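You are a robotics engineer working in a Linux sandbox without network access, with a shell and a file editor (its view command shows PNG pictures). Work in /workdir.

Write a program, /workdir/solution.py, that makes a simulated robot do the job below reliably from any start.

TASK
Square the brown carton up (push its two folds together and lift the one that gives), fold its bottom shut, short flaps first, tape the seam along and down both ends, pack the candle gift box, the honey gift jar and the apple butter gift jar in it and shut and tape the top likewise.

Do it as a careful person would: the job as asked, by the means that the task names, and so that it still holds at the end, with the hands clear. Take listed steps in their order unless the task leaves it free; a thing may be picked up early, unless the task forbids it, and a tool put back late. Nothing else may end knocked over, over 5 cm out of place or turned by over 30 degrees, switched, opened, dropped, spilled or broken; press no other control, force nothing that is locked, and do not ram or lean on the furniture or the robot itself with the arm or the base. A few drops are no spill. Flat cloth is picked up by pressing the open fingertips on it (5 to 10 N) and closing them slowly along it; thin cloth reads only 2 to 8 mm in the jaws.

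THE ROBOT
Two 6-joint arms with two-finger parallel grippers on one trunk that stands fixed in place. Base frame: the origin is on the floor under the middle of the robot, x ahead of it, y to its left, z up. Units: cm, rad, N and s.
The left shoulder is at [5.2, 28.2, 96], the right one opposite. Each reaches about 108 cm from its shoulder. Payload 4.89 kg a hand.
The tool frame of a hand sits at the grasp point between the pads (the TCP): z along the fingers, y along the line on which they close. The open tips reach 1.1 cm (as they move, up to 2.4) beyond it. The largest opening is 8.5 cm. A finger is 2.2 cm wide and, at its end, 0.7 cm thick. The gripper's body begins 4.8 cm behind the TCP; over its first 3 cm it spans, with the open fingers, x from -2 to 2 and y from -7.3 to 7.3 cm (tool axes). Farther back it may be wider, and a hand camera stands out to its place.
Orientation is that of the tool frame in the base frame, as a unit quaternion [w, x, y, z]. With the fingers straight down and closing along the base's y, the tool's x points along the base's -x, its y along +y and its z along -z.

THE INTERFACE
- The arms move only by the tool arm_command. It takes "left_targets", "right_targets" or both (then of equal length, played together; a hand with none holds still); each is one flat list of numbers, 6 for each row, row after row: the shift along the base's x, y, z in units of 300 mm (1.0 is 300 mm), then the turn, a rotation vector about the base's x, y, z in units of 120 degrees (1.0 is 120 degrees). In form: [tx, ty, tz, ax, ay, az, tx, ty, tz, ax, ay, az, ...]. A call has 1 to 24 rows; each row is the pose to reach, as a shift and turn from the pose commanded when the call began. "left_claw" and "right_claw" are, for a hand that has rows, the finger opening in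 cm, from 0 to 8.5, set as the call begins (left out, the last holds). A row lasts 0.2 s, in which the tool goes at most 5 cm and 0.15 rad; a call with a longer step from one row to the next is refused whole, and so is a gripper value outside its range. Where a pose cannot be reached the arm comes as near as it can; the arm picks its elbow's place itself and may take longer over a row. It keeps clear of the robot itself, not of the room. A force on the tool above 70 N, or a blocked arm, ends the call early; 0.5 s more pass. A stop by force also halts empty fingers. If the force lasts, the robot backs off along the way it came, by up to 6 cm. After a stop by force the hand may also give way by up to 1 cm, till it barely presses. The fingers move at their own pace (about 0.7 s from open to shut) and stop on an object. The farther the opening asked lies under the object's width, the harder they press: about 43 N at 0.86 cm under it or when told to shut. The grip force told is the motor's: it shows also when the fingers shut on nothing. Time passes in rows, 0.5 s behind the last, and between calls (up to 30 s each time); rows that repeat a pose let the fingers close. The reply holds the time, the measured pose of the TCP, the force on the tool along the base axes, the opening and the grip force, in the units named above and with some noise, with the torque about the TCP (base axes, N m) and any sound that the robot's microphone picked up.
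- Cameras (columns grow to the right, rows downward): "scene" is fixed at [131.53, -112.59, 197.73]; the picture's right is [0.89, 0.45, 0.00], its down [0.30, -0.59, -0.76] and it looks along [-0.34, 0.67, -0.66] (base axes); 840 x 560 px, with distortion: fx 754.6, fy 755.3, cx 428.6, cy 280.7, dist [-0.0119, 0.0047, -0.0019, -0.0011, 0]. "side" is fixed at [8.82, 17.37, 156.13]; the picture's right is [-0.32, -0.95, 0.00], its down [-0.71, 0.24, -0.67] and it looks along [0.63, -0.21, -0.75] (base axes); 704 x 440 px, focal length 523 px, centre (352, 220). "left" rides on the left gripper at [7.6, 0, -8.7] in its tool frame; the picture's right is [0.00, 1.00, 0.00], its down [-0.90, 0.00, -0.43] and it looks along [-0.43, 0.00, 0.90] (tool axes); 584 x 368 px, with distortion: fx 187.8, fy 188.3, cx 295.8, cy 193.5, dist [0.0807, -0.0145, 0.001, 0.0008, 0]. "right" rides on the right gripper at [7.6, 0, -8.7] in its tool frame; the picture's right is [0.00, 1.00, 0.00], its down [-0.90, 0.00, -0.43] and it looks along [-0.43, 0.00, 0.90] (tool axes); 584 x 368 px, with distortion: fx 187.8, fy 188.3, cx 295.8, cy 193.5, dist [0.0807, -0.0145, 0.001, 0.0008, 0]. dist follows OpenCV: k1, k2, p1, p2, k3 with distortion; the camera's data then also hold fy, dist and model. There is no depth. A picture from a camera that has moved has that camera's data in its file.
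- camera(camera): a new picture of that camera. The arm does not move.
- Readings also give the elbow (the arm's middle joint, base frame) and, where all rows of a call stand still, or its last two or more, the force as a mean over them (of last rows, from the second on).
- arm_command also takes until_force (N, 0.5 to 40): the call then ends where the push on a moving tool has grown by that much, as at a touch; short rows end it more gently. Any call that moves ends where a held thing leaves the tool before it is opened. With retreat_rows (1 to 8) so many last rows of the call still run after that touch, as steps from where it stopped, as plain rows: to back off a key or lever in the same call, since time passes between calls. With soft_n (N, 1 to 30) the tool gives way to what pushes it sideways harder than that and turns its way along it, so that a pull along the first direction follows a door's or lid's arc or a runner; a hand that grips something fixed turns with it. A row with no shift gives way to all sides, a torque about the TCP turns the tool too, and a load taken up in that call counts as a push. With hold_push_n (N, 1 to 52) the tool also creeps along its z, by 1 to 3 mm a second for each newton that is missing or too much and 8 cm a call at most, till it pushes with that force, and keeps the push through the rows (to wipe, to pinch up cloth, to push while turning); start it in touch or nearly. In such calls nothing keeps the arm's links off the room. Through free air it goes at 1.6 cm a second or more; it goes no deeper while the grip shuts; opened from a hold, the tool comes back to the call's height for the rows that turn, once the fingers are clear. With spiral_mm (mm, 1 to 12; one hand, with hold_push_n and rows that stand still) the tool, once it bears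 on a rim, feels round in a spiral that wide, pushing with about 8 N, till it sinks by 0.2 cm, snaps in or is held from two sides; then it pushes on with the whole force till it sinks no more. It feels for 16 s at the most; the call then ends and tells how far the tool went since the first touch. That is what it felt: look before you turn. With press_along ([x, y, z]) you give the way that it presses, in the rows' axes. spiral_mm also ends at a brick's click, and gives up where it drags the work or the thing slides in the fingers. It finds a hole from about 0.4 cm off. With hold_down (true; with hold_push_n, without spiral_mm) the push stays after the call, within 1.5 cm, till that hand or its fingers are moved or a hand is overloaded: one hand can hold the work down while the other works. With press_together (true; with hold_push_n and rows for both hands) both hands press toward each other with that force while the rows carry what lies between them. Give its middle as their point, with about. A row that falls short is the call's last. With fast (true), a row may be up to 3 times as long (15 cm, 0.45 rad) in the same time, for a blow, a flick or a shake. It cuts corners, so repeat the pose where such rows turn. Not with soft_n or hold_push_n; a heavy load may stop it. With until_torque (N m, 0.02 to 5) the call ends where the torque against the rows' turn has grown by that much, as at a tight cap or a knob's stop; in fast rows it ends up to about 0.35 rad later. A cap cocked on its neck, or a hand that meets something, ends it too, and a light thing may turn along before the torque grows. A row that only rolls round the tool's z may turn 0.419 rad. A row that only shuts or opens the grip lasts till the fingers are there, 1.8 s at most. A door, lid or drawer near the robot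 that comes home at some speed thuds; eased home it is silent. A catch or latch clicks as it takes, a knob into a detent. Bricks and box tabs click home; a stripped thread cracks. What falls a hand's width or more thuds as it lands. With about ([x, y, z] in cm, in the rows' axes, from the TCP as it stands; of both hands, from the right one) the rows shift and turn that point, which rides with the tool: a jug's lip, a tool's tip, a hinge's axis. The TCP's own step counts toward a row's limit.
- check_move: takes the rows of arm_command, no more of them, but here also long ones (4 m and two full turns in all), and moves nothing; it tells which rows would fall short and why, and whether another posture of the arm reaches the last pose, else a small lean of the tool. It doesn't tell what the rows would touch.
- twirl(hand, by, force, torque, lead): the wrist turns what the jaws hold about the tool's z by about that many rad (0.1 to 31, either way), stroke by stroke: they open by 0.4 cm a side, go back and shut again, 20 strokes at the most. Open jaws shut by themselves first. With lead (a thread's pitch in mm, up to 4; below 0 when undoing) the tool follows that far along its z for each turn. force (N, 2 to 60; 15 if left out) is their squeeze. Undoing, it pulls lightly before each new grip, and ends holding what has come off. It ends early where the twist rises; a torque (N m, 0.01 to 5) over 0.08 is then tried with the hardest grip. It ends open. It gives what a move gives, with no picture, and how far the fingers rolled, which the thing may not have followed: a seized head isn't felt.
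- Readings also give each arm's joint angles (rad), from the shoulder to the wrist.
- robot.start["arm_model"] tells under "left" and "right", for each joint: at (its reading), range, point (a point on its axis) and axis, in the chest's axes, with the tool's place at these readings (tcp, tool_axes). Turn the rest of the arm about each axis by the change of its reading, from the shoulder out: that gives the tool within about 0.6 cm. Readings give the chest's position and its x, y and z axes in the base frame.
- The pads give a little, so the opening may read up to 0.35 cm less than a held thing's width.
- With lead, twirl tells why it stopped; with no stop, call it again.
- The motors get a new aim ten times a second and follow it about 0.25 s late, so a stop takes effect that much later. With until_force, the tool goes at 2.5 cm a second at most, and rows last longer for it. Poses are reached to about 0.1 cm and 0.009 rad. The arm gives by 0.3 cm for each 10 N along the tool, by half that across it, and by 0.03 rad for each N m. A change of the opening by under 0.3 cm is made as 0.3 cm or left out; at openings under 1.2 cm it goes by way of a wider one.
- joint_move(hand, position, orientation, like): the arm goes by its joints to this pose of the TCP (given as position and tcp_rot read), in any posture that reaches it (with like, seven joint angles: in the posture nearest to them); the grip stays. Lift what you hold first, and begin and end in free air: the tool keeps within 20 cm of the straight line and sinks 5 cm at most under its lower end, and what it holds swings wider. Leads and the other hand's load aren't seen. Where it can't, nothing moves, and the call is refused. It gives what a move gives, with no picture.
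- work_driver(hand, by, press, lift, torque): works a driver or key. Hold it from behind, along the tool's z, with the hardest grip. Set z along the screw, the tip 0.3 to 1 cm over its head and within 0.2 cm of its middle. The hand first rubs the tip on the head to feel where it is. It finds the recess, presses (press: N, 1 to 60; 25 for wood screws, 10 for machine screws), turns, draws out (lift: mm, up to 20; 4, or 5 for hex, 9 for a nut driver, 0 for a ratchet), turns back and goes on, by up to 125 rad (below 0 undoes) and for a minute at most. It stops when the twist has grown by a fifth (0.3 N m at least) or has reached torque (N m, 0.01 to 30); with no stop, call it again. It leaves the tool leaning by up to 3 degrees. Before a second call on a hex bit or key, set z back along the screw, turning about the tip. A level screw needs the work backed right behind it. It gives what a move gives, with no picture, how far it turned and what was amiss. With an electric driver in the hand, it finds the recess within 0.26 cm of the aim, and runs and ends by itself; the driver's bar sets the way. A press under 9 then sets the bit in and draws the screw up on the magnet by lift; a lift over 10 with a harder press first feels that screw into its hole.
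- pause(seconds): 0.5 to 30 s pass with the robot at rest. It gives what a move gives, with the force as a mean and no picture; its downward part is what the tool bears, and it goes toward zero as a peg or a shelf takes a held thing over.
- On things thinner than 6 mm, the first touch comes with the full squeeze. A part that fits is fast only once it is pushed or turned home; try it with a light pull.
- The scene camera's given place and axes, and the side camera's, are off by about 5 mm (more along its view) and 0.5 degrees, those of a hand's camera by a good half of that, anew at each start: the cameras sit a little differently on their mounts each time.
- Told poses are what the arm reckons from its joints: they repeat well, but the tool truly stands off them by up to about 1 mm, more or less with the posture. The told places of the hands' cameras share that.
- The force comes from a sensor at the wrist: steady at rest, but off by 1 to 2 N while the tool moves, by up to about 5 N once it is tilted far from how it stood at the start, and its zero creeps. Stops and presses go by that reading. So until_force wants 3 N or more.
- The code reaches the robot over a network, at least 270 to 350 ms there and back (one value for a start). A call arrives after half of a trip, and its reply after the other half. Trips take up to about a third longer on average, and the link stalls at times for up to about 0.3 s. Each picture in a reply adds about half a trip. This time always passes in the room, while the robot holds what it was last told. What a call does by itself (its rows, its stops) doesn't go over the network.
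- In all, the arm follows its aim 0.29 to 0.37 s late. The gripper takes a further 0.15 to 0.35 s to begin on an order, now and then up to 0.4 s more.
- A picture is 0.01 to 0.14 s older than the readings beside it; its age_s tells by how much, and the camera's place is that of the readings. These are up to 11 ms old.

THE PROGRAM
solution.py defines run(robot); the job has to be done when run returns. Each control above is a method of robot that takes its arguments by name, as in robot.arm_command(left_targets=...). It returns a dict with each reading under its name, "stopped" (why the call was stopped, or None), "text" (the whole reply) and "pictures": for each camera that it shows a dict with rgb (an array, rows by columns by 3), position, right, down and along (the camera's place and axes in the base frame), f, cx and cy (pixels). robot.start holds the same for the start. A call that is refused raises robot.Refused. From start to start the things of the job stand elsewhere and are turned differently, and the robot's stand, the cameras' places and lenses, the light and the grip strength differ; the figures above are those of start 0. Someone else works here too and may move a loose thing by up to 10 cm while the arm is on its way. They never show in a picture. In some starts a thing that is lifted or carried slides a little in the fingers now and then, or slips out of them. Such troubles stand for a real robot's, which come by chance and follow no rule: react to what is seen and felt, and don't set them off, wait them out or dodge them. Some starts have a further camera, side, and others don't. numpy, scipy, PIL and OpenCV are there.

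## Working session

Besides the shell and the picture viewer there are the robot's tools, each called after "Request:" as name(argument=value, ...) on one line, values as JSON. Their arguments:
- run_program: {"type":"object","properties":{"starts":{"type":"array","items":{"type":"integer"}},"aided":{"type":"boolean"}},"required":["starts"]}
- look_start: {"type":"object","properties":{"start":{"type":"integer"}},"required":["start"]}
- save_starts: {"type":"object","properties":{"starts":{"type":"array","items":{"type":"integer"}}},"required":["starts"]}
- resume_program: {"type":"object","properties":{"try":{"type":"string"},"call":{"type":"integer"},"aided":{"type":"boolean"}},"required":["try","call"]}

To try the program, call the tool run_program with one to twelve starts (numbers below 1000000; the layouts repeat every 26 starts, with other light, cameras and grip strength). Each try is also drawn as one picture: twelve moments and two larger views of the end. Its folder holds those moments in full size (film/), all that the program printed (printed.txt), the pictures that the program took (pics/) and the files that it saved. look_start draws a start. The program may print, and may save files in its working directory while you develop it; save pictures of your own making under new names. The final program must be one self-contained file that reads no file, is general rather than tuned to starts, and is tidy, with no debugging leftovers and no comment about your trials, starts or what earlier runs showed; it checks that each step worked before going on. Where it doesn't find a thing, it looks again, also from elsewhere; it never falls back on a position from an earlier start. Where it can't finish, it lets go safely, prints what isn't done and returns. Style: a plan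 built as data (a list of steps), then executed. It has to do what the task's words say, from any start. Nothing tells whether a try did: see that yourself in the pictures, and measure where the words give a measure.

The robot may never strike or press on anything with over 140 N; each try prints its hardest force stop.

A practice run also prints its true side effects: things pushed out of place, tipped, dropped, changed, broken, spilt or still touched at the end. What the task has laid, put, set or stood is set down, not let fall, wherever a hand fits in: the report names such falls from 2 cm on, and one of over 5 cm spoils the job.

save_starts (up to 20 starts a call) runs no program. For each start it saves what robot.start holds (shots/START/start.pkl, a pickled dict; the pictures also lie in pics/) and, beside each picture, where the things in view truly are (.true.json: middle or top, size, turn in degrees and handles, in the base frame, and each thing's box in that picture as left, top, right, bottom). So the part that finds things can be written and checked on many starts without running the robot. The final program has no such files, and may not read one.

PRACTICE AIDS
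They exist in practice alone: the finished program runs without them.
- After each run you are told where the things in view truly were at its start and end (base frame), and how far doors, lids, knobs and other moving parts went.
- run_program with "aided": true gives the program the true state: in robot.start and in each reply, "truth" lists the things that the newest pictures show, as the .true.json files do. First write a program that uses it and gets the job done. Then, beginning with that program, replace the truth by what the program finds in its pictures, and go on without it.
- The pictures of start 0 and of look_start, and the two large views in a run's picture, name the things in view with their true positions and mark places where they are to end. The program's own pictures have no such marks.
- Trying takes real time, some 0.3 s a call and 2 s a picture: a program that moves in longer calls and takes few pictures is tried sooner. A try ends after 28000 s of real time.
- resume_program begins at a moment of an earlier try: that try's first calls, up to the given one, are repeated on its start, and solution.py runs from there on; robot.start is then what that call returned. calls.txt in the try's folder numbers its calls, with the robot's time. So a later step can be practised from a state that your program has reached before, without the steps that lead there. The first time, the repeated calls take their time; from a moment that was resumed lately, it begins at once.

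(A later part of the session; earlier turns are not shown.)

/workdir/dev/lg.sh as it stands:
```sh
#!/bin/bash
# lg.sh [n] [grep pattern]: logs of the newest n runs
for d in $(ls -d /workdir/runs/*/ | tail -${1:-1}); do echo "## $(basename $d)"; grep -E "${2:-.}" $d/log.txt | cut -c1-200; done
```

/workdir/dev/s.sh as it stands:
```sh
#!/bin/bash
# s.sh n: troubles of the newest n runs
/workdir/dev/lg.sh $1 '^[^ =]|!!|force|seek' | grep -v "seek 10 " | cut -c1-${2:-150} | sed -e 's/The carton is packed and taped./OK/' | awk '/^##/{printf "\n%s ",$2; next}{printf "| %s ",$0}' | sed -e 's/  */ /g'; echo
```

Request:
run_program(starts=[16,17,18,19,20,21,22,23,24,25], aided=true)

```text
start 16: the program ran to its end; ended at 1109 s after 407 calls; force stops 0; side effects: none; picture: runs/056_start16/film.png
truly, at the start (base frame, cm): brown carton middle [73.4, -11.1, 74.2], turned 16.0 degrees; candle gift box middle [65.1, 15.1, 75.6], turned 74.0 degrees; brown carton inside top [74.8, -15.8, 81.8], turned 16.0 degrees; honey gift jar middle [51.4, -3.1, 77.0], turned -9.0 degrees; apple butter gift jar middle [44.4, 3.8, 77.0], turned 86.0 degrees; brown carton left bottom flap middle [72.6, -20.7, 74.8], turned to 0.0 degrees (shut 90.0, open 0.0); brown carton front bottom flap middle [76.0, -20.1, 74.2], turned to 0.0 degrees (shut 90.0, open 0.0); brown carton left wall middle [70.0, -12.1, 74.8], turned to 2.0 degrees (shut 90.0, open 0.0); brown carton left top flap middle [67.5, -3.4, 74.8], turned to 0.0 degrees (shut 90.0, open 0.0); brown carton front top flap middle [70.7, -2.1, 74.2], turned to 0.0 degrees (shut 90.0, open 0.0); brown carton back bottom flap middle [90.4, -15.8, 75.1], turned to 0.0 degrees (shut 90.0, open 0.0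)
truly, at the end (base frame, cm): brown carton middle [71.6, -1.9, 79.7], turned -47.0 degrees; candle gift box middle [70.2, -11.5, 76.3], turned 46.0 degrees; brown carton inside top [66.0, -7.2, 74.8], turned -47.0 degrees; honey gift jar middle [68.5, -4.3, 77.4], turned 36.0 degrees; apple butter gift jar middle [63.5, -9.2, 77.4], turned -9.0 degrees; brown carton left top flap middle [61.0, -1.9, 84.9], turned to 89.9 degrees (shut 90.0, open 0.0); brown carton right top flap middle [71.1, -12.6, 84.9], turned to 90.6 degrees (shut 90.0, open 0.0); brown carton left wall middle [58.4, 0.9, 79.7], turned to 89.1 degrees (shut 90.0, open 0.0); brown carton right wall middle [73.7, -15.4, 79.7], turned to 89.1 degrees (shut 90.0, open 0.0); brown carton front top flap middle [68.8, -4.5, 85.3], turned to 90.2 degrees (shut 90.0, open 0.0); brown carton back top flap middle [63.3, -10.0, 85.3], turned to 90.2 degrees (shut 90.0, open 0.0); brown carton left bottom flap middle [61.0, -1.9, 74.5], turned to 89.7 degrees (shut 90.0, open 0.0); brown carton right bottom flap middle [71.1, -12.6, 74.5], turned to 89.7 degrees (shut 90.0, open 0.0); brown carton back wall middle [60.6, -12.6, 79.7], turned to 90.9 degrees (shut 90.0, open 0.0); red tape gun middle [99.7, -27.6, 76.9], turned 57.0 degrees; brown carton front bottom flap middle [68.8, -4.5, 74.2], turned to 90.0 degrees (shut 90.0, open 0.0)
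truly, parts that move: brown carton left bottom flap turns from 90 (shut) to 0 (open) degrees: 0 at the start, 0 to 146.8 on the way, 89.7 at the end; brown carton front bottom flap turns from 90 (shut) to 0 (open) degrees: 0 at the start, 0 to 90.3 on the way, 90 at the end; brown carton left wall turns from 90 (shut) to 0 (open) degrees: 2 at the start, 2 to 134.2 on the way, 89.1 at the end; brown carton left top flap turns from 90 (shut) to 0 (open) degrees: 0 at the start, 0 to 146.8 on the way, 89.9 at the end; brown carton front top flap turns from 90 (shut) to 0 (open) degrees: 0 at the start, -80 to 90.3 on the way, 90.2 at the end; brown carton back bottom flap turns from 90 (shut) to 0 (open) degrees: 0 at the start, 0 to 90.3 on the way, 90 at the end; brown carton right bottom flap turns from 90 (shut) to 0 (open) degrees: -0 at the start, -0.1 to 151.9 on the way, 89.7 at the end; brown carton back top flap turns from 90 (shut) to 0 (open) degrees: 0 at the start, -79.2 to 90.3 on the way, 90.2 at the end

start 17: the program ran to its end; ended at 1025 s after 380 calls; force stops 0; side effects: none; picture: runs/056_start17/film.png
truly, at the start (base frame, cm): brown carton middle [77.2, -8.2, 74.2], turned -56.0 degrees; candle gift box middle [53.6, 16.3, 75.6], turned -88.0 degrees; brown carton inside top [73.1, -10.9, 81.8], turned -56.0 degrees; honey gift jar middle [43.5, 8.3, 77.0], turned -163.0 degrees; apple butter gift jar middle [64.2, 10.2, 77.0], turned -156.0 degrees; brown carton back bottom flap middle [77.8, -25.8, 75.1], turned to 0.0 degrees (shut 90.0, open 0.0); brown carton right bottom flap middle [80.1, -28.5, 74.4], turned to -0.0 degrees (shut 90.0, open 0.0); brown carton front bottom flap middle [69.4, -13.4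, 74.2], turned to 0.0 degrees (shut 90.0, open 0.0); brown carton left bottom flap middle [67.8, -10.3, 74.8], turned to 0.0 degrees (shut 90.0, open 0.0); brown carton back wall middle [85.6, -20.6, 75.1], turned to 178.0 degrees (shut 90.0, open 0.0); brown carton right wall middle [87.6, -23.5, 74.4], turned to 2.0 degrees (shut 90.0, open 0.0); brown carton left wall middle [75.2, -5.3, 74.8], turned to 2.0 degrees (shut 90.0, open 0.0); brown carton back top flap middle [93.4, -15.3, 75.1], turned to 0.0 degrees (shut 90.0, open 0.0); brown carton right top flap middle [95.0, -18.4, 74.4], turned to -0.0 degrees (shut 90.0, open 0.0); brown carton front top flap middle [85.0, -2.9, 74.2], turned to 0.0 degrees (shut 90.0, open 0.0)
truly, at the end (base frame, cm): brown carton middle [72.0, -2.1, 79.7], turned -48.0 degrees; candle gift box middle [70.2, -12.0, 76.3], turned -137.0 degrees; apple butter gift jar middle [63.7, -9.0, 77.4], turned 86.0 degrees; brown carton left top flap middle [61.5, -1.8, 84.9], turned to 90.0 degrees (shut 90.0, open 0.0); brown carton right top flap middle [71.2, -12.9, 84.8], turned to 91.7 degrees (shut 90.0, open 0.0); brown carton left wall middle [58.9, 1.0, 79.7], turned to 88.6 degrees (shut 90.0, open 0.0); brown carton right wall middle [73.8, -15.7, 79.7], turned to 88.6 degrees (shut 90.0, open 0.0); brown carton front top flap middle [69.1, -4.7, 85.3], turned to 90.3 degrees (shut 90.0, open 0.0); brown carton back top flap middle [63.6, -10.1, 85.3], turned to 90.2 degrees (shut 90.0, open 0.0); brown carton left bottom flap middle [61.5, -1.8, 74.5], turned to 89.7 degrees (shut 90.0, open 0.0); brown carton back wall middle [60.7, -12.6, 79.7], turned to 91.4 degrees (shut 90.0, open 0.0); brown carton front bottom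 flap middle [69.1, -4.7, 74.2], turned to 90.0 degrees (shut 90.0, open 0.0); brown carton back bottom flap middle [63.6, -10.1, 74.2], turned to 90.0 degrees (shut 90.0, open 0.0); red tape gun middle [113.1, -31.4, 76.9], turned 17.0 degrees
truly, parts that move: brown carton back bottom flap turns from 90 (shut) to 0 (open) degrees: 0 at the start, 0 to 90.3 on the way, 90 at the end; brown carton right bottom flap turns from 90 (shut) to 0 (open) degrees: -0 at the start, -0 to 154.5 on the way, 89.7 at the end; brown carton front bottom flap turns from 90 (shut) to 0 (open) degrees: 0 at the start, 0 to 90.3 on the way, 90 at the end; brown carton left bottom flap turns from 90 (shut) to 0 (open) degrees: 0 at the start, 0 to 145.9 on the way, 89.7 at the end; brown carton back wall turns from 90 (shut) to 0 (open) degrees: 178 at the start, 47.8 to 178 on the way, 91.4 at the end; brown carton right wall turns from 90 (shut) to 0 (open) degrees: 2 at the start, 2 to 132.2 on the way, 88.6 at the end; brown carton left wall turns from 90 (shut) to 0 (open) degrees: 2 at the start, 2 to 132.2 on the way, 88.6 at the end; brown carton back top flap turns from 90 (shut) to 0 (open) degrees: 0 at the start, -79 to 90.3 on the way, 90.2 at the end

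start 18: the program ran to its end; ended at 1282 s after 495 calls; force stops 0; side effects: none; picture: runs/056_start18/film.png
truly, at the start (base frame, cm): brown carton middle [72.0, -9.8, 74.2], turned -39.0 degrees; candle gift box middle [52.3, 15.0, 75.6], turned 80.0 degrees; brown carton inside top [68.8, -13.6, 81.8], turned -39.0 degrees; honey gift jar middle [37.5, 8.6, 77.0], turned 74.0 degrees; apple butter gift jar middle [46.7, 2.0, 77.0], turned -151.0 degrees; brown carton left bottom flap middle [63.6, -14.5, 74.8], turned to 0.0 degrees (shut 90.0, open 0.0); brown carton front bottom flap middle [66.0, -17.0, 74.2], turned to 0.0 degrees (shut 90.0, open 0.0); brown carton left top flap middle [75.0, -0.6, 74.8], turned to 0.0 degrees (shut 90.0, open 0.0); brown carton back bottom flap middle [77.6, -26.5, 75.1], turned to 0.0 degrees (shut 90.0, open 0.0); brown carton front top flap middle [77.9, -2.5, 74.2], turned to 0.0 degrees (shut 90.0, open 0.0); brown carton left wall middle [69.3, -7.5, 74.8], turned to 2.0 degrees (shut 90.0, open 0.0); brown carton right bottom flap middle [80.6, -28.5, 74.4], turned to -0.0 degrees (shut 90.0, open 0.0); leaflet middle [102.3, 16.4, 87.3], turned -49.0 degrees
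truly, at the end (base frame, cm): brown carton middle [71.3, -3.3, 79.7], turned -48.0 degrees; candle gift box middle [69.7, -13.0, 76.3], turned -137.0 degrees; brown carton inside top [65.7, -8.5, 74.8], turned -48.0 degrees; honey gift jar middle [67.8, -5.9, 77.4], turned 155.0 degrees; apple butter gift jar middle [62.8, -10.5, 77.4], turned 114.0 degrees; brown carton right top flap middle [70.6, -14.1, 84.9], turned to 90.5 degrees (shut 90.0, open 0.0); brown carton left top flap middle [60.8, -3.1, 84.9], turned to 90.3 degrees (shut 90.0, open 0.0); brown carton right wall middle [73.2, -16.9, 79.7], turned to 89.1 degrees (shut 90.0, open 0.0); brown carton left wall middle [58.2, -0.3, 79.7], turned to 89.1 degrees (shut 90.0, open 0.0); brown carton back top flap middle [62.9, -11.3, 85.3], turned to 90.3 degrees (shut 90.0, open 0.0); brown carton front top flap middle [68.5, -5.9, 85.3], turned to 90.3 degrees (shut 90.0, open 0.0); brown carton left bottom flap middle [60.8, -3.1, 74.5], turned to 89.7 degrees (shut 90.0, open 0.0); brown carton back wall middle [60.1, -13.8, 79.7], turned to 90.9 degrees (shut 90.0, open 0.0); brown carton back bottom flap middle [62.9, -11.3, 74.2], turned to 90.0 degrees (shut 90.0, open 0.0); brown carton front bottom flap middle [68.5, -5.9, 74.2], turned to 90.0 degrees (shut 90.0, open 0.0); red tape gun middle [112.6, -29.4, 76.9], turned 9.0 degrees
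truly, parts that move: brown carton left bottom flap turns from 90 (shut) to 0 (open) degrees: 0 at the start, 0 to 148.4 on the way, 89.7 at the end; brown carton front bottom flap turns from 90 (shut) to 0 (open) degrees: 0 at the start, 0 to 90.3 on the way, 90 at the end; brown carton left top flap turns from 90 (shut) to 0 (open) degrees: 0 at the start, 0 to 148.8 on the way, 90.3 at the end; brown carton back bottom flap turns from 90 (shut) to 0 (open) degrees: 0 at the start, 0 to 90.3 on the way, 90 at the end; brown carton front top flap turns from 90 (shut) to 0 (open) degrees: 0 at the start, -80.5 to 90.3 on the way, 90.3 at the end; brown carton left wall turns from 90 (shut) to 0 (open) degrees: 2 at the start, 2 to 134.1 on the way, 89.1 at the end; brown carton right bottom flap turns from 90 (shut) to 0 (open) degrees: -0 at the start, -0 to 149.7 on the way, 89.9 at the end; brown carton right wall turns from 90 (shut) to 0 (open) degrees: 2 at the start, 2 to 134.2 on the way, 89.1 at the end

start 19: the program ran to its end; ended at 1202 s after 459 calls; force stops 0; side effects: none; picture: runs/056_start19/film.png
truly, at the start (base frame, cm): brown carton middle [74.1, -10.8, 74.2], turned -8.0 degrees; candle gift box middle [65.9, 26.8, 75.6], turned -51.0 degrees; brown carton inside top [73.5, -15.7, 81.8], turned -8.0 degrees; honey gift jar middle [62.3, 5.5, 77.0], turned 119.0 degrees; apple butter gift jar middle [50.5, 13.0, 77.0], turned -155.0 degrees; brown carton left bottom flap middle [69.5, -19.3, 74.8], turned to 0.0 degrees (shut 90.0, open 0.0); brown carton front bottom flap middle [72.9, -20.1, 74.2], turned to 0.0 degrees (shut 90.0, open 0.0); brown carton left wall middle [70.6, -10.4, 74.8], turned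 to 2.0 degrees (shut 90.0, open 0.0); brown carton back bottom flap middle [87.7, -22.1, 75.1], turned to 0.0 degrees (shut 90.0, open 0.0); brown carton right bottom flap middle [91.3, -22.2, 74.4], turned to -0.0 degrees (shut 90.0, open 0.0); brown carton back wall middle [89.0, -12.8, 75.1], turned to 178.0 degrees (shut 90.0, open 0.0); brown carton left top flap middle [71.8, -1.4, 74.8], turned to 0.0 degrees (shut 90.0, open 0.0); brown carton front top flap middle [75.4, -1.5, 74.2], turned to 0.0 degrees (shut 90.0, open 0.0); leaflet middle [96.2, 19.6, 87.3], turned -44.0 degrees; brown carton back top flap middle [90.2, -3.5, 75.1], turned to 0.0 degrees (shut 90.0, open 0.0)
truly, at the end (base frame, cm): brown carton middle [71.8, -1.9, 79.7], turned -49.0 degrees; candle gift box middle [70.0, -11.6, 76.3], turned -138.0 degrees; brown carton inside top [66.0, -7.0, 74.8], turned -49.0 degrees; honey gift jar middle [68.3, -4.3, 77.4], turned -161.0 degrees; apple butter gift jar middle [62.9, -8.9, 77.4], turned 87.0 degrees; brown carton right top flap middle [70.9, -12.7, 84.9], turned to 89.7 degrees (shut 90.0, open 0.0); brown carton left top flap middle [61.3, -1.5, 84.9], turned to 90.1 degrees (shut 90.0, open 0.0); brown carton right wall middle [73.5, -15.5, 79.7], turned to 89.0 degrees (shut 90.0, open 0.0); brown carton left wall middle [58.7, 1.3, 79.7], turned to 89.0 degrees (shut 90.0, open 0.0); brown carton back top flap middle [63.3, -9.7, 85.3], turned to 89.8 degrees (shut 90.0, open 0.0); brown carton front top flap middle [68.9, -4.5, 85.3], turned to 89.5 degrees (shut 90.0, open 0.0); brown carton right bottom flap middle [70.9, -12.7, 74.5], turned to 89.7 degrees (shut 90.0, open 0.0); brown carton left bottom flap middle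 [61.3, -1.5, 74.5], turned to 89.7 degrees (shut 90.0, open 0.0); brown carton back wall middle [60.4, -12.3, 79.7], turned to 91.0 degrees (shut 90.0, open 0.0); brown carton back bottom flap middle [63.3, -9.7, 74.2], turned to 90.0 degrees (shut 90.0, open 0.0); brown carton front bottom flap middle [68.9, -4.5, 74.2], turned to 90.0 degrees (shut 90.0, open 0.0)
truly, parts that move: brown carton left bottom flap turns from 90 (shut) to 0 (open) degrees: 0 at the start, 0 to 146.5 on the way, 89.7 at the end; brown carton front bottom flap turns from 90 (shut) to 0 (open) degrees: 0 at the start, 0 to 90.3 on the way, 90 at the end; brown carton left wall turns from 90 (shut) to 0 (open) degrees: 2 at the start, 2 to 133.6 on the way, 89 at the end; brown carton back bottom flap turns from 90 (shut) to 0 (open) degrees: 0 at the start, 0 to 90.3 on the way, 90 at the end; brown carton right bottom flap turns from 90 (shut) to 0 (open) degrees: -0 at the start, -0.1 to 152.7 on the way, 89.7 at the end; brown carton back wall turns from 90 (shut) to 0 (open) degrees: 178 at the start, 46.4 to 178 on the way, 91 at the end; brown carton left top flap turns from 90 (shut) to 0 (open) degrees: 0 at the start, 0 to 148.5 on the way, 90.1 at the end; brown carton front top flap turns from 90 (shut) to 0 (open) degrees: 0 at the start, -80.1 to 90.3 on the way, 89.5 at the end

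start 20: the program ran to its end; ended at 575 s after 244 calls; force stops 0; side effects: none; picture: runs/056_start20/film.png
truly, at the start (base frame, cm): brown carton middle [76.7, -18.7, 74.2], turned -45.0 degrees; candle gift box middle [64.8, 11.7, 75.6], turned 151.0 degrees; brown carton inside top [73.2, -22.2, 81.8], turned -45.0 degrees; honey gift jar middle [75.9, 4.7, 77.0], turned 125.0 degrees; apple butter gift jar middle [63.5, -0.8, 77.0], turned 89.0 degrees; brown carton left bottom flap middle [67.9, -22.6, 74.8], turned to 0.0 degrees (shut 90.0, open 0.0); brown carton front bottom flap middle [70.1, -25.4, 74.2], turned to 0.0 degrees (shut 90.0, open 0.0); brown carton back bottom flap middle [80.7, -36.0, 75.1], turned to 0.0 degrees (shut 90.0, open 0.0); brown carton left wall middle [74.2, -16.3, 74.8], turned to 2.0 degrees (shut 90.0, open 0.0); brown carton right bottom flap middle [83.4, -38.2, 74.4], turned to -0.0 degrees (shut 90.0, open 0.0); brown carton back wall middle [87.3, -29.3, 75.1], turned to 178.0 degrees (shut 90.0, open 0.0); brown carton right wall middle [89.8, -31.8, 74.4], turned to 2.0 degrees (shut 90.0, open 0.0); brown carton left top flap middle [80.6, -9.9, 74.8], turned to 0.0 degrees (shut 90.0, open 0.0); brown carton front top flap middle [83.4, -12.1, 74.2], turned to 0.0 degrees (shut 90.0, open 0.0); brown carton back top flap middle [94.0, -22.7, 75.1], turned to 0.0 degrees (shut 90.0, open 0.0)
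truly, at the end (base frame, cm): brown carton middle [59.0, -16.3, 87.1], turned -44.0 degrees; candle gift box middle [63.8, 24.0, 75.6], turned 180.0 degrees; brown carton inside top [64.4, -10.8, 92.1], turned -44.0 degrees; honey gift jar middle [80.2, 14.0, 77.0], turned -174.0 degrees; apple butter gift jar middle [47.9, 22.0, 77.0], turned 108.0 degrees; brown carton right bottom flap middle [69.7, -16.0, 92.4], turned to 89.0 degrees (shut 90.0, open 0.0); brown carton back bottom flap middle [67.6, -7.5, 95.0], turned to 53.2 degrees (shut 90.0, open 0.0); brown carton right wall middle [72.4, -18.6, 87.1], turned to 89.9 degrees (shut 90.0, open 0.0); brown carton front bottom flap middle [61.2, -14.1, 95.0], turned to 53.3 degrees (shut 90.0, open 0.0); brown carton back wall middle [69.8, -5.3, 87.1], turned to 90.1 degrees (shut 90.0, open 0.0); brown carton left bottom flap middle [59.1, -5.7, 92.2], turned to 92.3 degrees (shut 90.0, open 0.0); brown carton right top flap middle [72.4, -18.6, 78.2], turned to -0.0 degrees (shut 90.0, open 0.0); brown carton back top flap middle [69.7, -5.4, 77.8], turned to 1.2 degrees (shut 90.0, open 0.0); brown carton left wall middle [56.4, -3.0, 87.1], turned to 89.9 degrees (shut 90.0, open 0.0); brown carton front top flap middle [59.1, -16.3, 77.8], turned to 0.5 degrees (shut 90.0, open 0.0); red tape gun middle [97.9, -39.1, 78.9], turned 95.0 degrees
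truly, parts that move: brown carton left bottom flap turns from 90 (shut) to 0 (open) degrees: 0 at the start, 0 to 152.1 on the way, 92.3 at the end; brown carton front bottom flap turns from 90 (shut) to 0 (open) degrees: 0 at the start, 0 to 90.3 on the way, 53.3 at the end; brown carton back bottom flap turns from 90 (shut) to 0 (open) degrees: 0 at the start, 0 to 90.3 on the way, 53.2 at the end; brown carton left wall turns from 90 (shut) to 0 (open) degrees: 2 at the start, 2 to 133.1 on the way, 89.9 at the end; brown carton right bottom flap turns from 90 (shut) to 0 (open) degrees: -0 at the start, -0.1 to 146.7 on the way, 89 at the end; brown carton back wall turns from 90 (shut) to 0 (open) degrees: 178 at the start, 46.9 to 178 on the way, 90.1 at the end; brown carton right wall turns from 90 (shut) to 0 (open) degrees: 2 at the start, 2 to 133.1 on the way, 89.9 at the end; brown carton left top flap turns from 90 (shut) to 0 (open) degrees: 0 at the start, 0 to 0.4 on the way, 0.4 at the end

start 21: the program ran to its end; ended at 569 s after 242 calls; force stops 0; side effects: none; picture: runs/056_start21/film.png
truly, at the start (base frame, cm): brown carton middle [75.1, -7.6, 74.2], turned -32.0 degrees; candle gift box middle [46.5, 1.1, 75.6], turned -67.0 degrees; brown carton inside top [72.5, -11.8, 81.8], turned -32.0 degrees; honey gift jar middle [63.6, 24.0, 77.0], turned -42.0 degrees; apple butter gift jar middle [52.0, 9.4, 77.0], turned 129.0 degrees; brown carton left bottom flap middle [67.3, -13.3, 74.8], turned to 0.0 degrees (shut 90.0, open 0.0); brown carton front bottom flap middle [70.1, -15.5, 74.2], turned to 0.0 degrees (shut 90.0, open 0.0); brown carton back bottom flap middle [82.7, -23.5, 75.1], turned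 to 0.0 degrees (shut 90.0, open 0.0); brown carton left wall middle [72.2, -5.7, 74.8], turned to 2.0 degrees (shut 90.0, open 0.0); brown carton right bottom flap middle [85.9, -25.1, 74.4], turned to -0.0 degrees (shut 90.0, open 0.0); brown carton left top flap middle [77.0, 1.9, 74.8], turned to 0.0 degrees (shut 90.0, open 0.0); brown carton back wall middle [87.8, -15.6, 75.1], turned to 178.0 degrees (shut 90.0, open 0.0)
truly, at the end (base frame, cm): brown carton middle [61.5, -11.5, 87.1], turned -44.0 degrees; candle gift box middle [48.1, 32.0, 75.6], turned 0.0 degrees; brown carton inside top [66.9, -6.0, 92.1], turned -44.0 degrees; honey gift jar middle [63.6, 24.0, 77.0], turned -42.0 degrees; apple butter gift jar middle [40.1, 16.0, 77.0], turned 110.0 degrees; brown carton back bottom flap middle [70.3, -2.9, 95.0], turned to 53.3 degrees (shut 90.0, open 0.0); brown carton right bottom flap middle [72.3, -11.2, 92.0], turned to 94.5 degrees (shut 90.0, open 0.0); brown carton front bottom flap middle [63.6, -9.3, 95.0], turned to 53.2 degrees (shut 90.0, open 0.0); brown carton right wall middle [75.0, -13.9, 87.1], turned to 88.9 degrees (shut 90.0, open 0.0); brown carton back wall middle [72.4, -0.7, 87.1], turned to 91.1 degrees (shut 90.0, open 0.0); brown carton left bottom flap middle [61.7, -0.9, 92.5], turned to 87.9 degrees (shut 90.0, open 0.0); brown carton right top flap middle [74.9, -13.8, 78.2], turned to 1.1 degrees (shut 90.0, open 0.0); brown carton left wall middle [59.0, 1.8, 87.1], turned to 88.9 degrees (shut 90.0, open 0.0); brown carton back top flap middle [72.4, -0.7, 77.8], turned to 0.8 degrees (shut 90.0, open 0.0); brown carton front top flap middle [61.5, -11.4, 77.8], turned to 1.2 degrees (shut 90.0, open 0.0);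 brown carton left top flap middle [59.0, 1.8, 78.2], turned to 0.4 degrees (shut 90.0, open 0.0)
truly, parts that move: brown carton left bottom flap turns from 90 (shut) to 0 (open) degrees: 0 at the start, 0 to 144.6 on the way, 87.9 at the end; brown carton front bottom flap turns from 90 (shut) to 0 (open) degrees: 0 at the start, 0 to 90.3 on the way, 53.2 at the end; brown carton back bottom flap turns from 90 (shut) to 0 (open) degrees: 0 at the start, 0 to 90.3 on the way, 53.3 at the end; brown carton left wall turns from 90 (shut) to 0 (open) degrees: 2 at the start, 2 to 132.4 on the way, 88.9 at the end; brown carton right bottom flap turns from 90 (shut) to 0 (open) degrees: -0 at the start, -0.1 to 155.5 on the way, 94.5 at the end; brown carton left top flap turns from 90 (shut) to 0 (open) degrees: 0 at the start, 0 to 0.4 on the way, 0.4 at the end; brown carton back wall turns from 90 (shut) to 0 (open) degrees: 178 at the start, 47.6 to 178 on the way, 91.1 at the end; brown carton right wall turns from 90 (shut) to 0 (open) degrees: 2 at the start, 2 to 132.4 on the way, 88.9 at the end

start 22: the program ran to its end; ended at 1043 s after 391 calls; force stops 0; side effects: none; picture: runs/056_start22/film.png
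truly, at the start (base frame, cm): brown carton middle [80.0, -13.8, 74.2], turned -50.0 degrees; candle gift box middle [68.2, 12.0, 75.6], turned -73.0 degrees; brown carton inside top [76.1, -17.0, 81.8], turned -50.0 degrees; honey gift jar middle [60.7, 3.6, 77.0], turned 127.0 degrees; apple butter gift jar middle [50.9, 4.9, 77.0], turned -138.0 degrees; brown carton left bottom flap middle [70.8, -16.9, 74.8], turned to 0.0 degrees (shut 90.0, open 0.0); brown carton front bottom flap middle [72.7, -19.8, 74.2], turned to 0.0 degrees (shut 90.0, open 0.0); brown carton back bottom flap middle [82.3, -31.4, 75.1], turned to 0.0 degrees (shut 90.0, open 0.0); brown carton left wall middle [77.7, -11.1, 74.8], turned to 2.0 degrees (shut 90.0, open 0.0); brown carton right bottom flap middle [84.9, -33.8, 74.4], turned to -0.0 degrees (shut 90.0, open 0.0); brown carton back wall middle [89.5, -25.4, 75.1], turned to 178.0 degrees (shut 90.0, open 0.0); brown carton left top flap middle [84.6, -5.4, 74.8], turned to 0.0 degrees (shut 90.0, open 0.0)
truly, at the end (base frame, cm): brown carton middle [70.3, -4.7, 79.7], turned -47.0 degrees; candle gift box middle [69.2, -14.0, 76.3], turned -135.0 degrees; brown carton inside top [64.7, -9.9, 74.8], turned -47.0 degrees; honey gift jar middle [67.2, -7.2, 77.4], turned -169.0 degrees; apple butter gift jar middle [62.4, -11.6, 77.4], turned 105.0 degrees; brown carton left top flap middle [59.9, -4.6, 84.9], turned to 90.0 degrees (shut 90.0, open 0.0); brown carton right top flap middle [69.8, -15.5, 84.8], turned to 91.4 degrees (shut 90.0, open 0.0); brown carton left wall middle [57.2, -1.9, 79.7], turned to 88.3 degrees (shut 90.0, open 0.0); brown carton right wall middle [72.5, -18.3, 79.7], turned to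 88.3 degrees (shut 90.0, open 0.0); brown carton front top flap middle [67.5, -7.3, 85.3], turned to 90.3 degrees (shut 90.0, open 0.0); brown carton back top flap middle [62.2, -12.9, 85.3], turned to 90.3 degrees (shut 90.0, open 0.0); brown carton left bottom flap middle [59.9, -4.7, 74.5], turned to 89.7 degrees (shut 90.0, open 0.0); brown carton back wall middle [59.4, -15.5, 79.7], turned to 91.7 degrees (shut 90.0, open 0.0); brown carton front bottom flap middle [67.5, -7.3, 74.2], turned to 90.0 degrees (shut 90.0, open 0.0); brown carton back bottom flap middle [62.2, -12.9, 74.2], turned to 90.0 degrees (shut 90.0, open 0.0); red tape gun middle [105.6, -39.7, 76.9], turned 54.0 degrees
truly, parts that move: brown carton left bottom flap turns from 90 (shut) to 0 (open) degrees: 0 at the start, 0 to 150.8 on the way, 89.7 at the end; brown carton front bottom flap turns from 90 (shut) to 0 (open) degrees: 0 at the start, 0 to 90.3 on the way, 90 at the end; brown carton back bottom flap turns from 90 (shut) to 0 (open) degrees: 0 at the start, 0 to 90.3 on the way, 90 at the end; brown carton left wall turns from 90 (shut) to 0 (open) degrees: 2 at the start, 2 to 133.1 on the way, 88.3 at the end; brown carton right bottom flap turns from 90 (shut) to 0 (open) degrees: -0 at the start, -0.1 to 148.3 on the way, 89.7 at the end; brown carton back wall turns from 90 (shut) to 0 (open) degrees: 178 at the start, 46.9 to 178 on the way, 91.7 at the end; brown carton left top flap turns from 90 (shut) to 0 (open) degrees: 0 at the start, 0 to 148.3 on the way, 90 at the end; brown carton back top flap turns from 90 (shut) to 0 (open) degrees: 0 at the start, -77.7 to 90.3 on the way, 90.3 at the end

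start 23: the program ran to its end; ended at 1025 s after 378 calls; force stops 0; side effects: none; picture: runs/056_start23/film.png
truly, at the start (base frame, cm): brown carton middle [72.6, -6.7, 74.2], turned -49.0 degrees; candle gift box middle [44.9, 8.8, 75.6], turned 90.0 degrees; brown carton inside top [68.9, -10.0, 81.8], turned -49.0 degrees; honey gift jar middle [60.3, 10.5, 77.0], turned 102.0 degrees; apple butter gift jar middle [39.0, 19.6, 77.0], turned -152.0 degrees; brown carton back bottom flap middle [75.5, -24.1, 75.1], turned to 0.0 degrees (shut 90.0, open 0.0); brown carton right bottom flap middle [78.1, -26.5, 74.4], turned to -0.0 degrees (shut 90.0, open 0.0); brown carton front bottom flap middle [65.6, -12.9, 74.2], turned to 0.0 degrees (shut 90.0, open 0.0); brown carton left bottom flap middle [63.6, -10.0, 74.8], turned to 0.0 degrees (shut 90.0, open 0.0); brown carton back wall middle [82.5, -17.9, 75.1], turned to 178.0 degrees (shut 90.0, open 0.0); brown carton right wall middle [84.9, -20.6, 74.4], turned to 2.0 degrees (shut 90.0, open 0.0); brown carton left wall middle [70.3, -4.1, 74.8], turned to 2.0 degrees (shut 90.0, open 0.0); brown carton left top flap middle [77.1, 1.9, 74.8], turned to 0.0 degrees (shut 90.0, open 0.0); leaflet middle [93.1, 18.7, 87.3], turned -45.0 degrees; brown carton back top flap middle [89.6, -11.7, 75.1], turned to 0.0 degrees (shut 90.0, open 0.0); brown carton right top flap middle [91.6, -14.6, 74.4], turned to -0.0 degrees (shut 90.0, open 0.0)
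truly, at the end (base frame, cm): brown carton middle [71.0, -4.3, 79.7], turned -47.0 degrees; candle gift box middle [69.3, -14.2, 76.3], turned -136.0 degrees; brown carton inside top [65.4, -9.6, 74.8], turned -47.0 degrees; honey gift jar middle [67.6, -6.9, 77.4], turned 165.0 degrees; apple butter gift jar middle [62.7, -11.6, 77.4], turned 91.0 degrees; brown carton left top flap middle [60.5, -4.2, 84.9], turned to 90.0 degrees (shut 90.0, open 0.0); brown carton right top flap middle [70.5, -15.1, 84.9], turned to 90.7 degrees (shut 90.0, open 0.0); brown carton left wall middle [57.8, -1.5, 79.7], turned to 88.9 degrees (shut 90.0, open 0.0); brown carton right wall middle [73.1, -17.8, 79.7], turned to 88.9 degrees (shut 90.0, open 0.0); brown carton front top flap middle [68.2, -6.9, 85.3], turned to 89.8 degrees (shut 90.0, open 0.0); brown carton back top flap middle [62.7, -12.4, 85.3], turned to 90.3 degrees (shut 90.0, open 0.0); brown carton left bottom flap middle [60.5, -4.2, 74.6], turned to 90.4 degrees (shut 90.0, open 0.0); brown carton right bottom flap middle [70.5, -15.1, 74.5], turned to 89.7 degrees (shut 90.0, open 0.0); brown carton back wall middle [60.0, -15.0, 79.7], turned to 91.1 degrees (shut 90.0, open 0.0); brown carton front bottom flap middle [68.2, -6.9, 74.2], turned to 90.0 degrees (shut 90.0, open 0.0); brown carton back bottom flap middle [62.7, -12.4, 74.2], turned to 90.0 degrees (shut 90.0, open 0.0)
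truly, parts that move: brown carton back bottom flap turns from 90 (shut) to 0 (open) degrees: 0 at the start, 0 to 90.3 on the way, 90 at the end; brown carton right bottom flap turns from 90 (shut) to 0 (open) degrees: -0 at the start, -0.1 to 147.3 on the way, 89.7 at the end; brown carton front bottom flap turns from 90 (shut) to 0 (open) degrees: 0 at the start, 0 to 90.4 on the way, 90 at the end; brown carton left bottom flap turns from 90 (shut) to 0 (open) degrees: 0 at the start, 0 to 153.7 on the way, 90.4 at the end; brown carton back wall turns from 90 (shut) to 0 (open) degrees: 178 at the start, 45.7 to 178 on the way, 91.1 at the end; brown carton right wall turns from 90 (shut) to 0 (open) degrees: 2 at the start, 2 to 134.3 on the way, 88.9 at the end; brown carton left wall turns from 90 (shut) to 0 (open) degrees: 2 at the start, 2 to 134.3 on the way, 88.9 at the end; brown carton left top flap turns from 90 (shut) to 0 (open) degrees: 0 at the start, 0 to 147.2 on the way, 90 at the end

start 24: the program ran to its end; ended at 547 s after 210 calls; force stops 0; side effects: none; picture: runs/056_start24/film.png
truly, at the start (base frame, cm): brown carton middle [79.3, -6.2, 74.2], turned -57.0 degrees; candle gift box middle [67.3, 25.5, 75.6], turned -64.0 degrees; brown carton inside top [75.1, -9.0, 81.8], turned -57.0 degrees; honey gift jar middle [65.3, 5.5, 77.0], turned 136.0 degrees; apple butter gift jar middle [52.3, 13.8, 77.0], turned -91.0 degrees; brown carton front bottom flap middle [71.4, -11.4, 74.2], turned to 0.0 degrees (shut 90.0, open 0.0); brown carton left bottom flap middle [69.8, -8.2, 74.8], turned to 0.0 degrees (shut 90.0, open 0.0); brown carton back bottom flap middle [79.6, -23.9, 75.1], turned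 to 0.0 degrees (shut 90.0, open 0.0); brown carton right bottom flap middle [81.8, -26.7, 74.4], turned to -0.0 degrees (shut 90.0, open 0.0); brown carton left wall middle [77.4, -3.3, 74.8], turned to 2.0 degrees (shut 90.0, open 0.0); brown carton back wall middle [87.5, -18.8, 75.1], turned to 178.0 degrees (shut 90.0, open 0.0); brown carton right wall middle [89.4, -21.8, 74.4], turned to 2.0 degrees (shut 90.0, open 0.0)
truly, at the end (base frame, cm): brown carton middle [61.9, -10.8, 87.1], turned -46.0 degrees; candle gift box middle [68.2, 30.0, 75.6], turned 0.0 degrees; brown carton inside top [67.3, -5.5, 92.1], turned -46.0 degrees; honey gift jar middle [52.3, 26.0, 77.0], turned -164.0 degrees; apple butter gift jar middle [42.2, 17.9, 77.0], turned -92.0 degrees; red tape gun middle [113.1, -33.4, 76.9], turned 11.0 degrees; brown carton left bottom flap middle [62.2, -0.3, 92.1], turned to 93.7 degrees (shut 90.0, open 0.0); brown carton left wall middle [59.6, 2.5, 87.1], turned to 89.2 degrees (shut 90.0, open 0.0); brown carton front bottom flap middle [64.0, -8.7, 95.0], turned to 53.2 degrees (shut 90.0, open 0.0); brown carton back bottom flap middle [70.8, -2.4, 95.0], turned to 53.3 degrees (shut 90.0, open 0.0); brown carton back wall middle [73.0, -0.2, 87.1], turned to 90.8 degrees (shut 90.0, open 0.0); brown carton left top flap middle [59.6, 2.5, 78.2], turned to -0.0 degrees (shut 90.0, open 0.0); brown carton right bottom flap middle [72.6, -10.8, 92.4], turned to 88.7 degrees (shut 90.0, open 0.0); brown carton front top flap middle [61.9, -10.8, 77.8], turned to 1.2 degrees (shut 90.0, open 0.0); brown carton back top flap middle [73.0, -0.2, 77.8], turned to 0.1 degrees (shut 90.0, open 0.0); brown carton right wall middle [75.2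, -13.5, 87.1], turned to 89.2 degrees (shut 90.0, open 0.0)
truly, parts that move: brown carton front bottom flap turns from 90 (shut) to 0 (open) degrees: 0 at the start, 0 to 90.3 on the way, 53.2 at the end; brown carton left bottom flap turns from 90 (shut) to 0 (open) degrees: 0 at the start, 0 to 154.2 on the way, 93.7 at the end; brown carton back bottom flap turns from 90 (shut) to 0 (open) degrees: 0 at the start, 0 to 90.3 on the way, 53.3 at the end; brown carton right bottom flap turns from 90 (shut) to 0 (open) degrees: -0 at the start, -0 to 146.2 on the way, 88.7 at the end; brown carton left wall turns from 90 (shut) to 0 (open) degrees: 2 at the start, 2 to 133.8 on the way, 89.2 at the end; brown carton back wall turns from 90 (shut) to 0 (open) degrees: 178 at the start, 46.2 to 178 on the way, 90.8 at the end; brown carton right wall turns from 90 (shut) to 0 (open) degrees: 2 at the start, 2 to 133.8 on the way, 89.2 at the end; brown carton right top flap turns from 90 (shut) to 0 (open) degrees: -0 at the start, -0 to -0 on the way, -0 at the end

start 25: the program ran to its end; ended at 382 s after 146 calls; force stops 0; side effects: none; picture: runs/056_start25/film.png
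truly, at the start (base frame, cm): brown carton middle [82.4, -13.8, 74.2], turned -56.0 degrees; candle gift box middle [82.5, 15.8, 75.6], turned -37.0 degrees; brown carton inside top [78.3, -16.5, 81.8], turned -56.0 degrees; honey gift jar middle [63.2, -3.2, 77.0], turned -34.0 degrees; apple butter gift jar middle [66.0, 6.6, 77.0], turned -51.0 degrees; brown carton back bottom flap middle [83.1, -31.4, 75.1], turned to 0.0 degrees (shut 90.0, open 0.0); brown carton front bottom flap middle [74.6, -19.0, 74.2], turned to 0.0 degrees (shut 90.0, open 0.0); brown carton left bottom flap middle [73.0, -15.9, 74.8], turned to 0.0 degrees (shut 90.0, open 0.0); brown carton right bottom flap middle [85.4, -34.1, 74.4], turned to -0.0 degrees (shut 90.0, open 0.0); brown carton back wall middle [90.8, -26.1, 75.1], turned to 178.0 degrees (shut 90.0, open 0.0); brown carton left wall middle [80.4, -10.9, 74.8], turned to 2.0 degrees (shut 90.0, open 0.0); brown carton right wall middle [92.8, -29.1, 74.4], turned to 2.0 degrees (shut 90.0, open 0.0)
truly, at the end (base frame, cm): brown carton middle [60.4, -11.9, 87.1], turned -46.0 degrees; candle gift box middle [80.3, 26.1, 75.6], turned 0.0 degrees; brown carton inside top [65.9, -6.6, 92.1], turned -46.0 degrees; honey gift jar middle [42.1, 18.0, 77.0], turned -35.0 degrees; apple butter gift jar middle [61.8, 22.0, 77.0], turned -110.0 degrees; brown carton left bottom flap middle [60.8, -1.3, 92.4], turned to 89.2 degrees (shut 90.0, open 0.0); brown carton left wall middle [58.1, 1.4, 87.1], turned to 89.6 degrees (shut 90.0, open 0.0); brown carton front bottom flap middle [62.6, -9.8, 95.0], turned to 53.3 degrees (shut 90.0, open 0.0); brown carton back bottom flap middle [69.3, -3.4, 95.0], turned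 to 53.3 degrees (shut 90.0, open 0.0); red tape gun middle [122.0, -32.0, 76.9], turned 80.0 degrees; brown carton back wall middle [71.5, -1.2, 87.1], turned to 90.4 degrees (shut 90.0, open 0.0); brown carton left top flap middle [58.2, 1.4, 78.2], turned to 0.4 degrees (shut 90.0, open 0.0); brown carton right bottom flap middle [71.1, -11.8, 92.1], turned to 93.5 degrees (shut 90.0, open 0.0); brown carton front top flap middle [60.4, -11.9, 77.8], turned to -0.0 degrees (shut 90.0, open 0.0); brown carton back top flap middle [71.4, -1.3, 77.8], turned to 1.2 degrees (shut 90.0, open 0.0); brown carton right wall middle [73.8, -14.6, 87.1], turned to 89.6 degrees (shut 90.0, open 0.0)
truly, parts that move: brown carton back bottom flap turns from 90 (shut) to 0 (open) degrees: 0 at the start, 0 to 90.3 on the way, 53.3 at the end; brown carton front bottom flap turns from 90 (shut) to 0 (open) degrees: 0 at the start, 0 to 90.3 on the way, 53.3 at the end; brown carton left bottom flap turns from 90 (shut) to 0 (open) degrees: 0 at the start, 0 to 147 on the way, 89.2 at the end; brown carton right bottom flap turns from 90 (shut) to 0 (open) degrees: -0 at the start, -0.1 to 153.9 on the way, 93.5 at the end; brown carton back wall turns from 90 (shut) to 0 (open) degrees: 178 at the start, 46.9 to 178 on the way, 90.4 at the end; brown carton left wall turns from 90 (shut) to 0 (open) degrees: 2 at the start, 2 to 133.1 on the way, 89.6 at the end; brown carton right wall turns from 90 (shut) to 0 (open) degrees: 2 at the start, 2 to 133.1 on the way, 89.6 at the end; brown carton back top flap turns from 90 (shut) to 0 (open) degrees: 0 at the start, 0 to 1.6 on the way, 1.2 at the end
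```

```bash
cd /workdir; dev/s.sh 10 110
```

```text
056_start16 | OK 
056_start17 | OK 
056_start18 | tape the bottom: the tape gun has slid in the fingers | !! 275 pack.pick ['SLIP z 8 34'] | pack the honey gift jar: the left hand lost what it held | pack the apple butter gift jar: the apple butter gift jar is no longer under the hand | seek 313 apple butter gift jar True | tape the top: the tape gun has slid in the fingers | tape the top: the tape gun has slid in the fingers | OK 
056_start19 | tape the top: the tape gun has slid in the fingers | tape the top: the tape gun has slid in the fingers | OK 
056_start20 | tape the bottom: the tape gun has slid in the fingers | !! 157 put_back.travel ['SLIP z 32 22'] | letting go: the right hand lost what it held | seek 164 tape gun False | seek 171 tape gun False | seek 174 tape gun False | seek 181 tape gun False | seek 184 tape gun False | seek 191 tape gun False | seek 194 tape gun False | seek 201 tape gun False | tape the bottom: the tape gun is not to be seen as it should be | seek 207 tape gun False | seek 214 tape gun False | seek 217 tape gun False | seek 224 tape gun False | seek 227 tape gun False | seek 234 tape gun False | seek 237 tape gun False | seek 244 tape gun False | tape the bottom: the tape gun is not to be seen as it should be | Not done: tape the bottom; lay the carton on its side; stand it on its bottom; spread the long top flaps; pack 
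056_start21 | clear the way: the apple butter gift jar is no longer under the hand | seek 21 apple butter gift jar True | !! 47 set_down.travel ['SLIP z 14 34'] | clear the way: the left hand lost what it held | tape the bottom: the tape gun has slid in the fingers | !! 198 tape.lay_strip ['SLIP z 22 33'] | tape the bottom: the right hand lost what it held | seek 205 tape gun False | seek 212 tape gun False | seek 215 tape gun False | seek 222 tape gun False | seek 225 tape gun False | seek 232 tape gun False | seek 235 tape gun False | seek 242 tape gun False | tape the bottom: the tape gun is not to be seen as it should be | Not done: tape the bottom; lay the carton on its side; stand it on its bottom; spread the long top flaps; pack 
056_start22 | OK 
056_start23 | OK 
056_start24 | tape the bottom: the tape gun has slid in the fingers | tape the bottom: the tape gun has slid in the fingers | tape the bottom: the tape gun has slid in the fingers | Not done: tape the bottom; lay the carton on its side; stand it on its bottom; spread the long top flaps; pack 
056_start25 | tape the bottom: a pose is out of reach | tape the bottom: a pose is out of reach | tape the bottom: a pose is out of reach | Not done: tape the bottom; lay the carton on its side; stand it on its bottom; spread the long top flaps; pack 
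```

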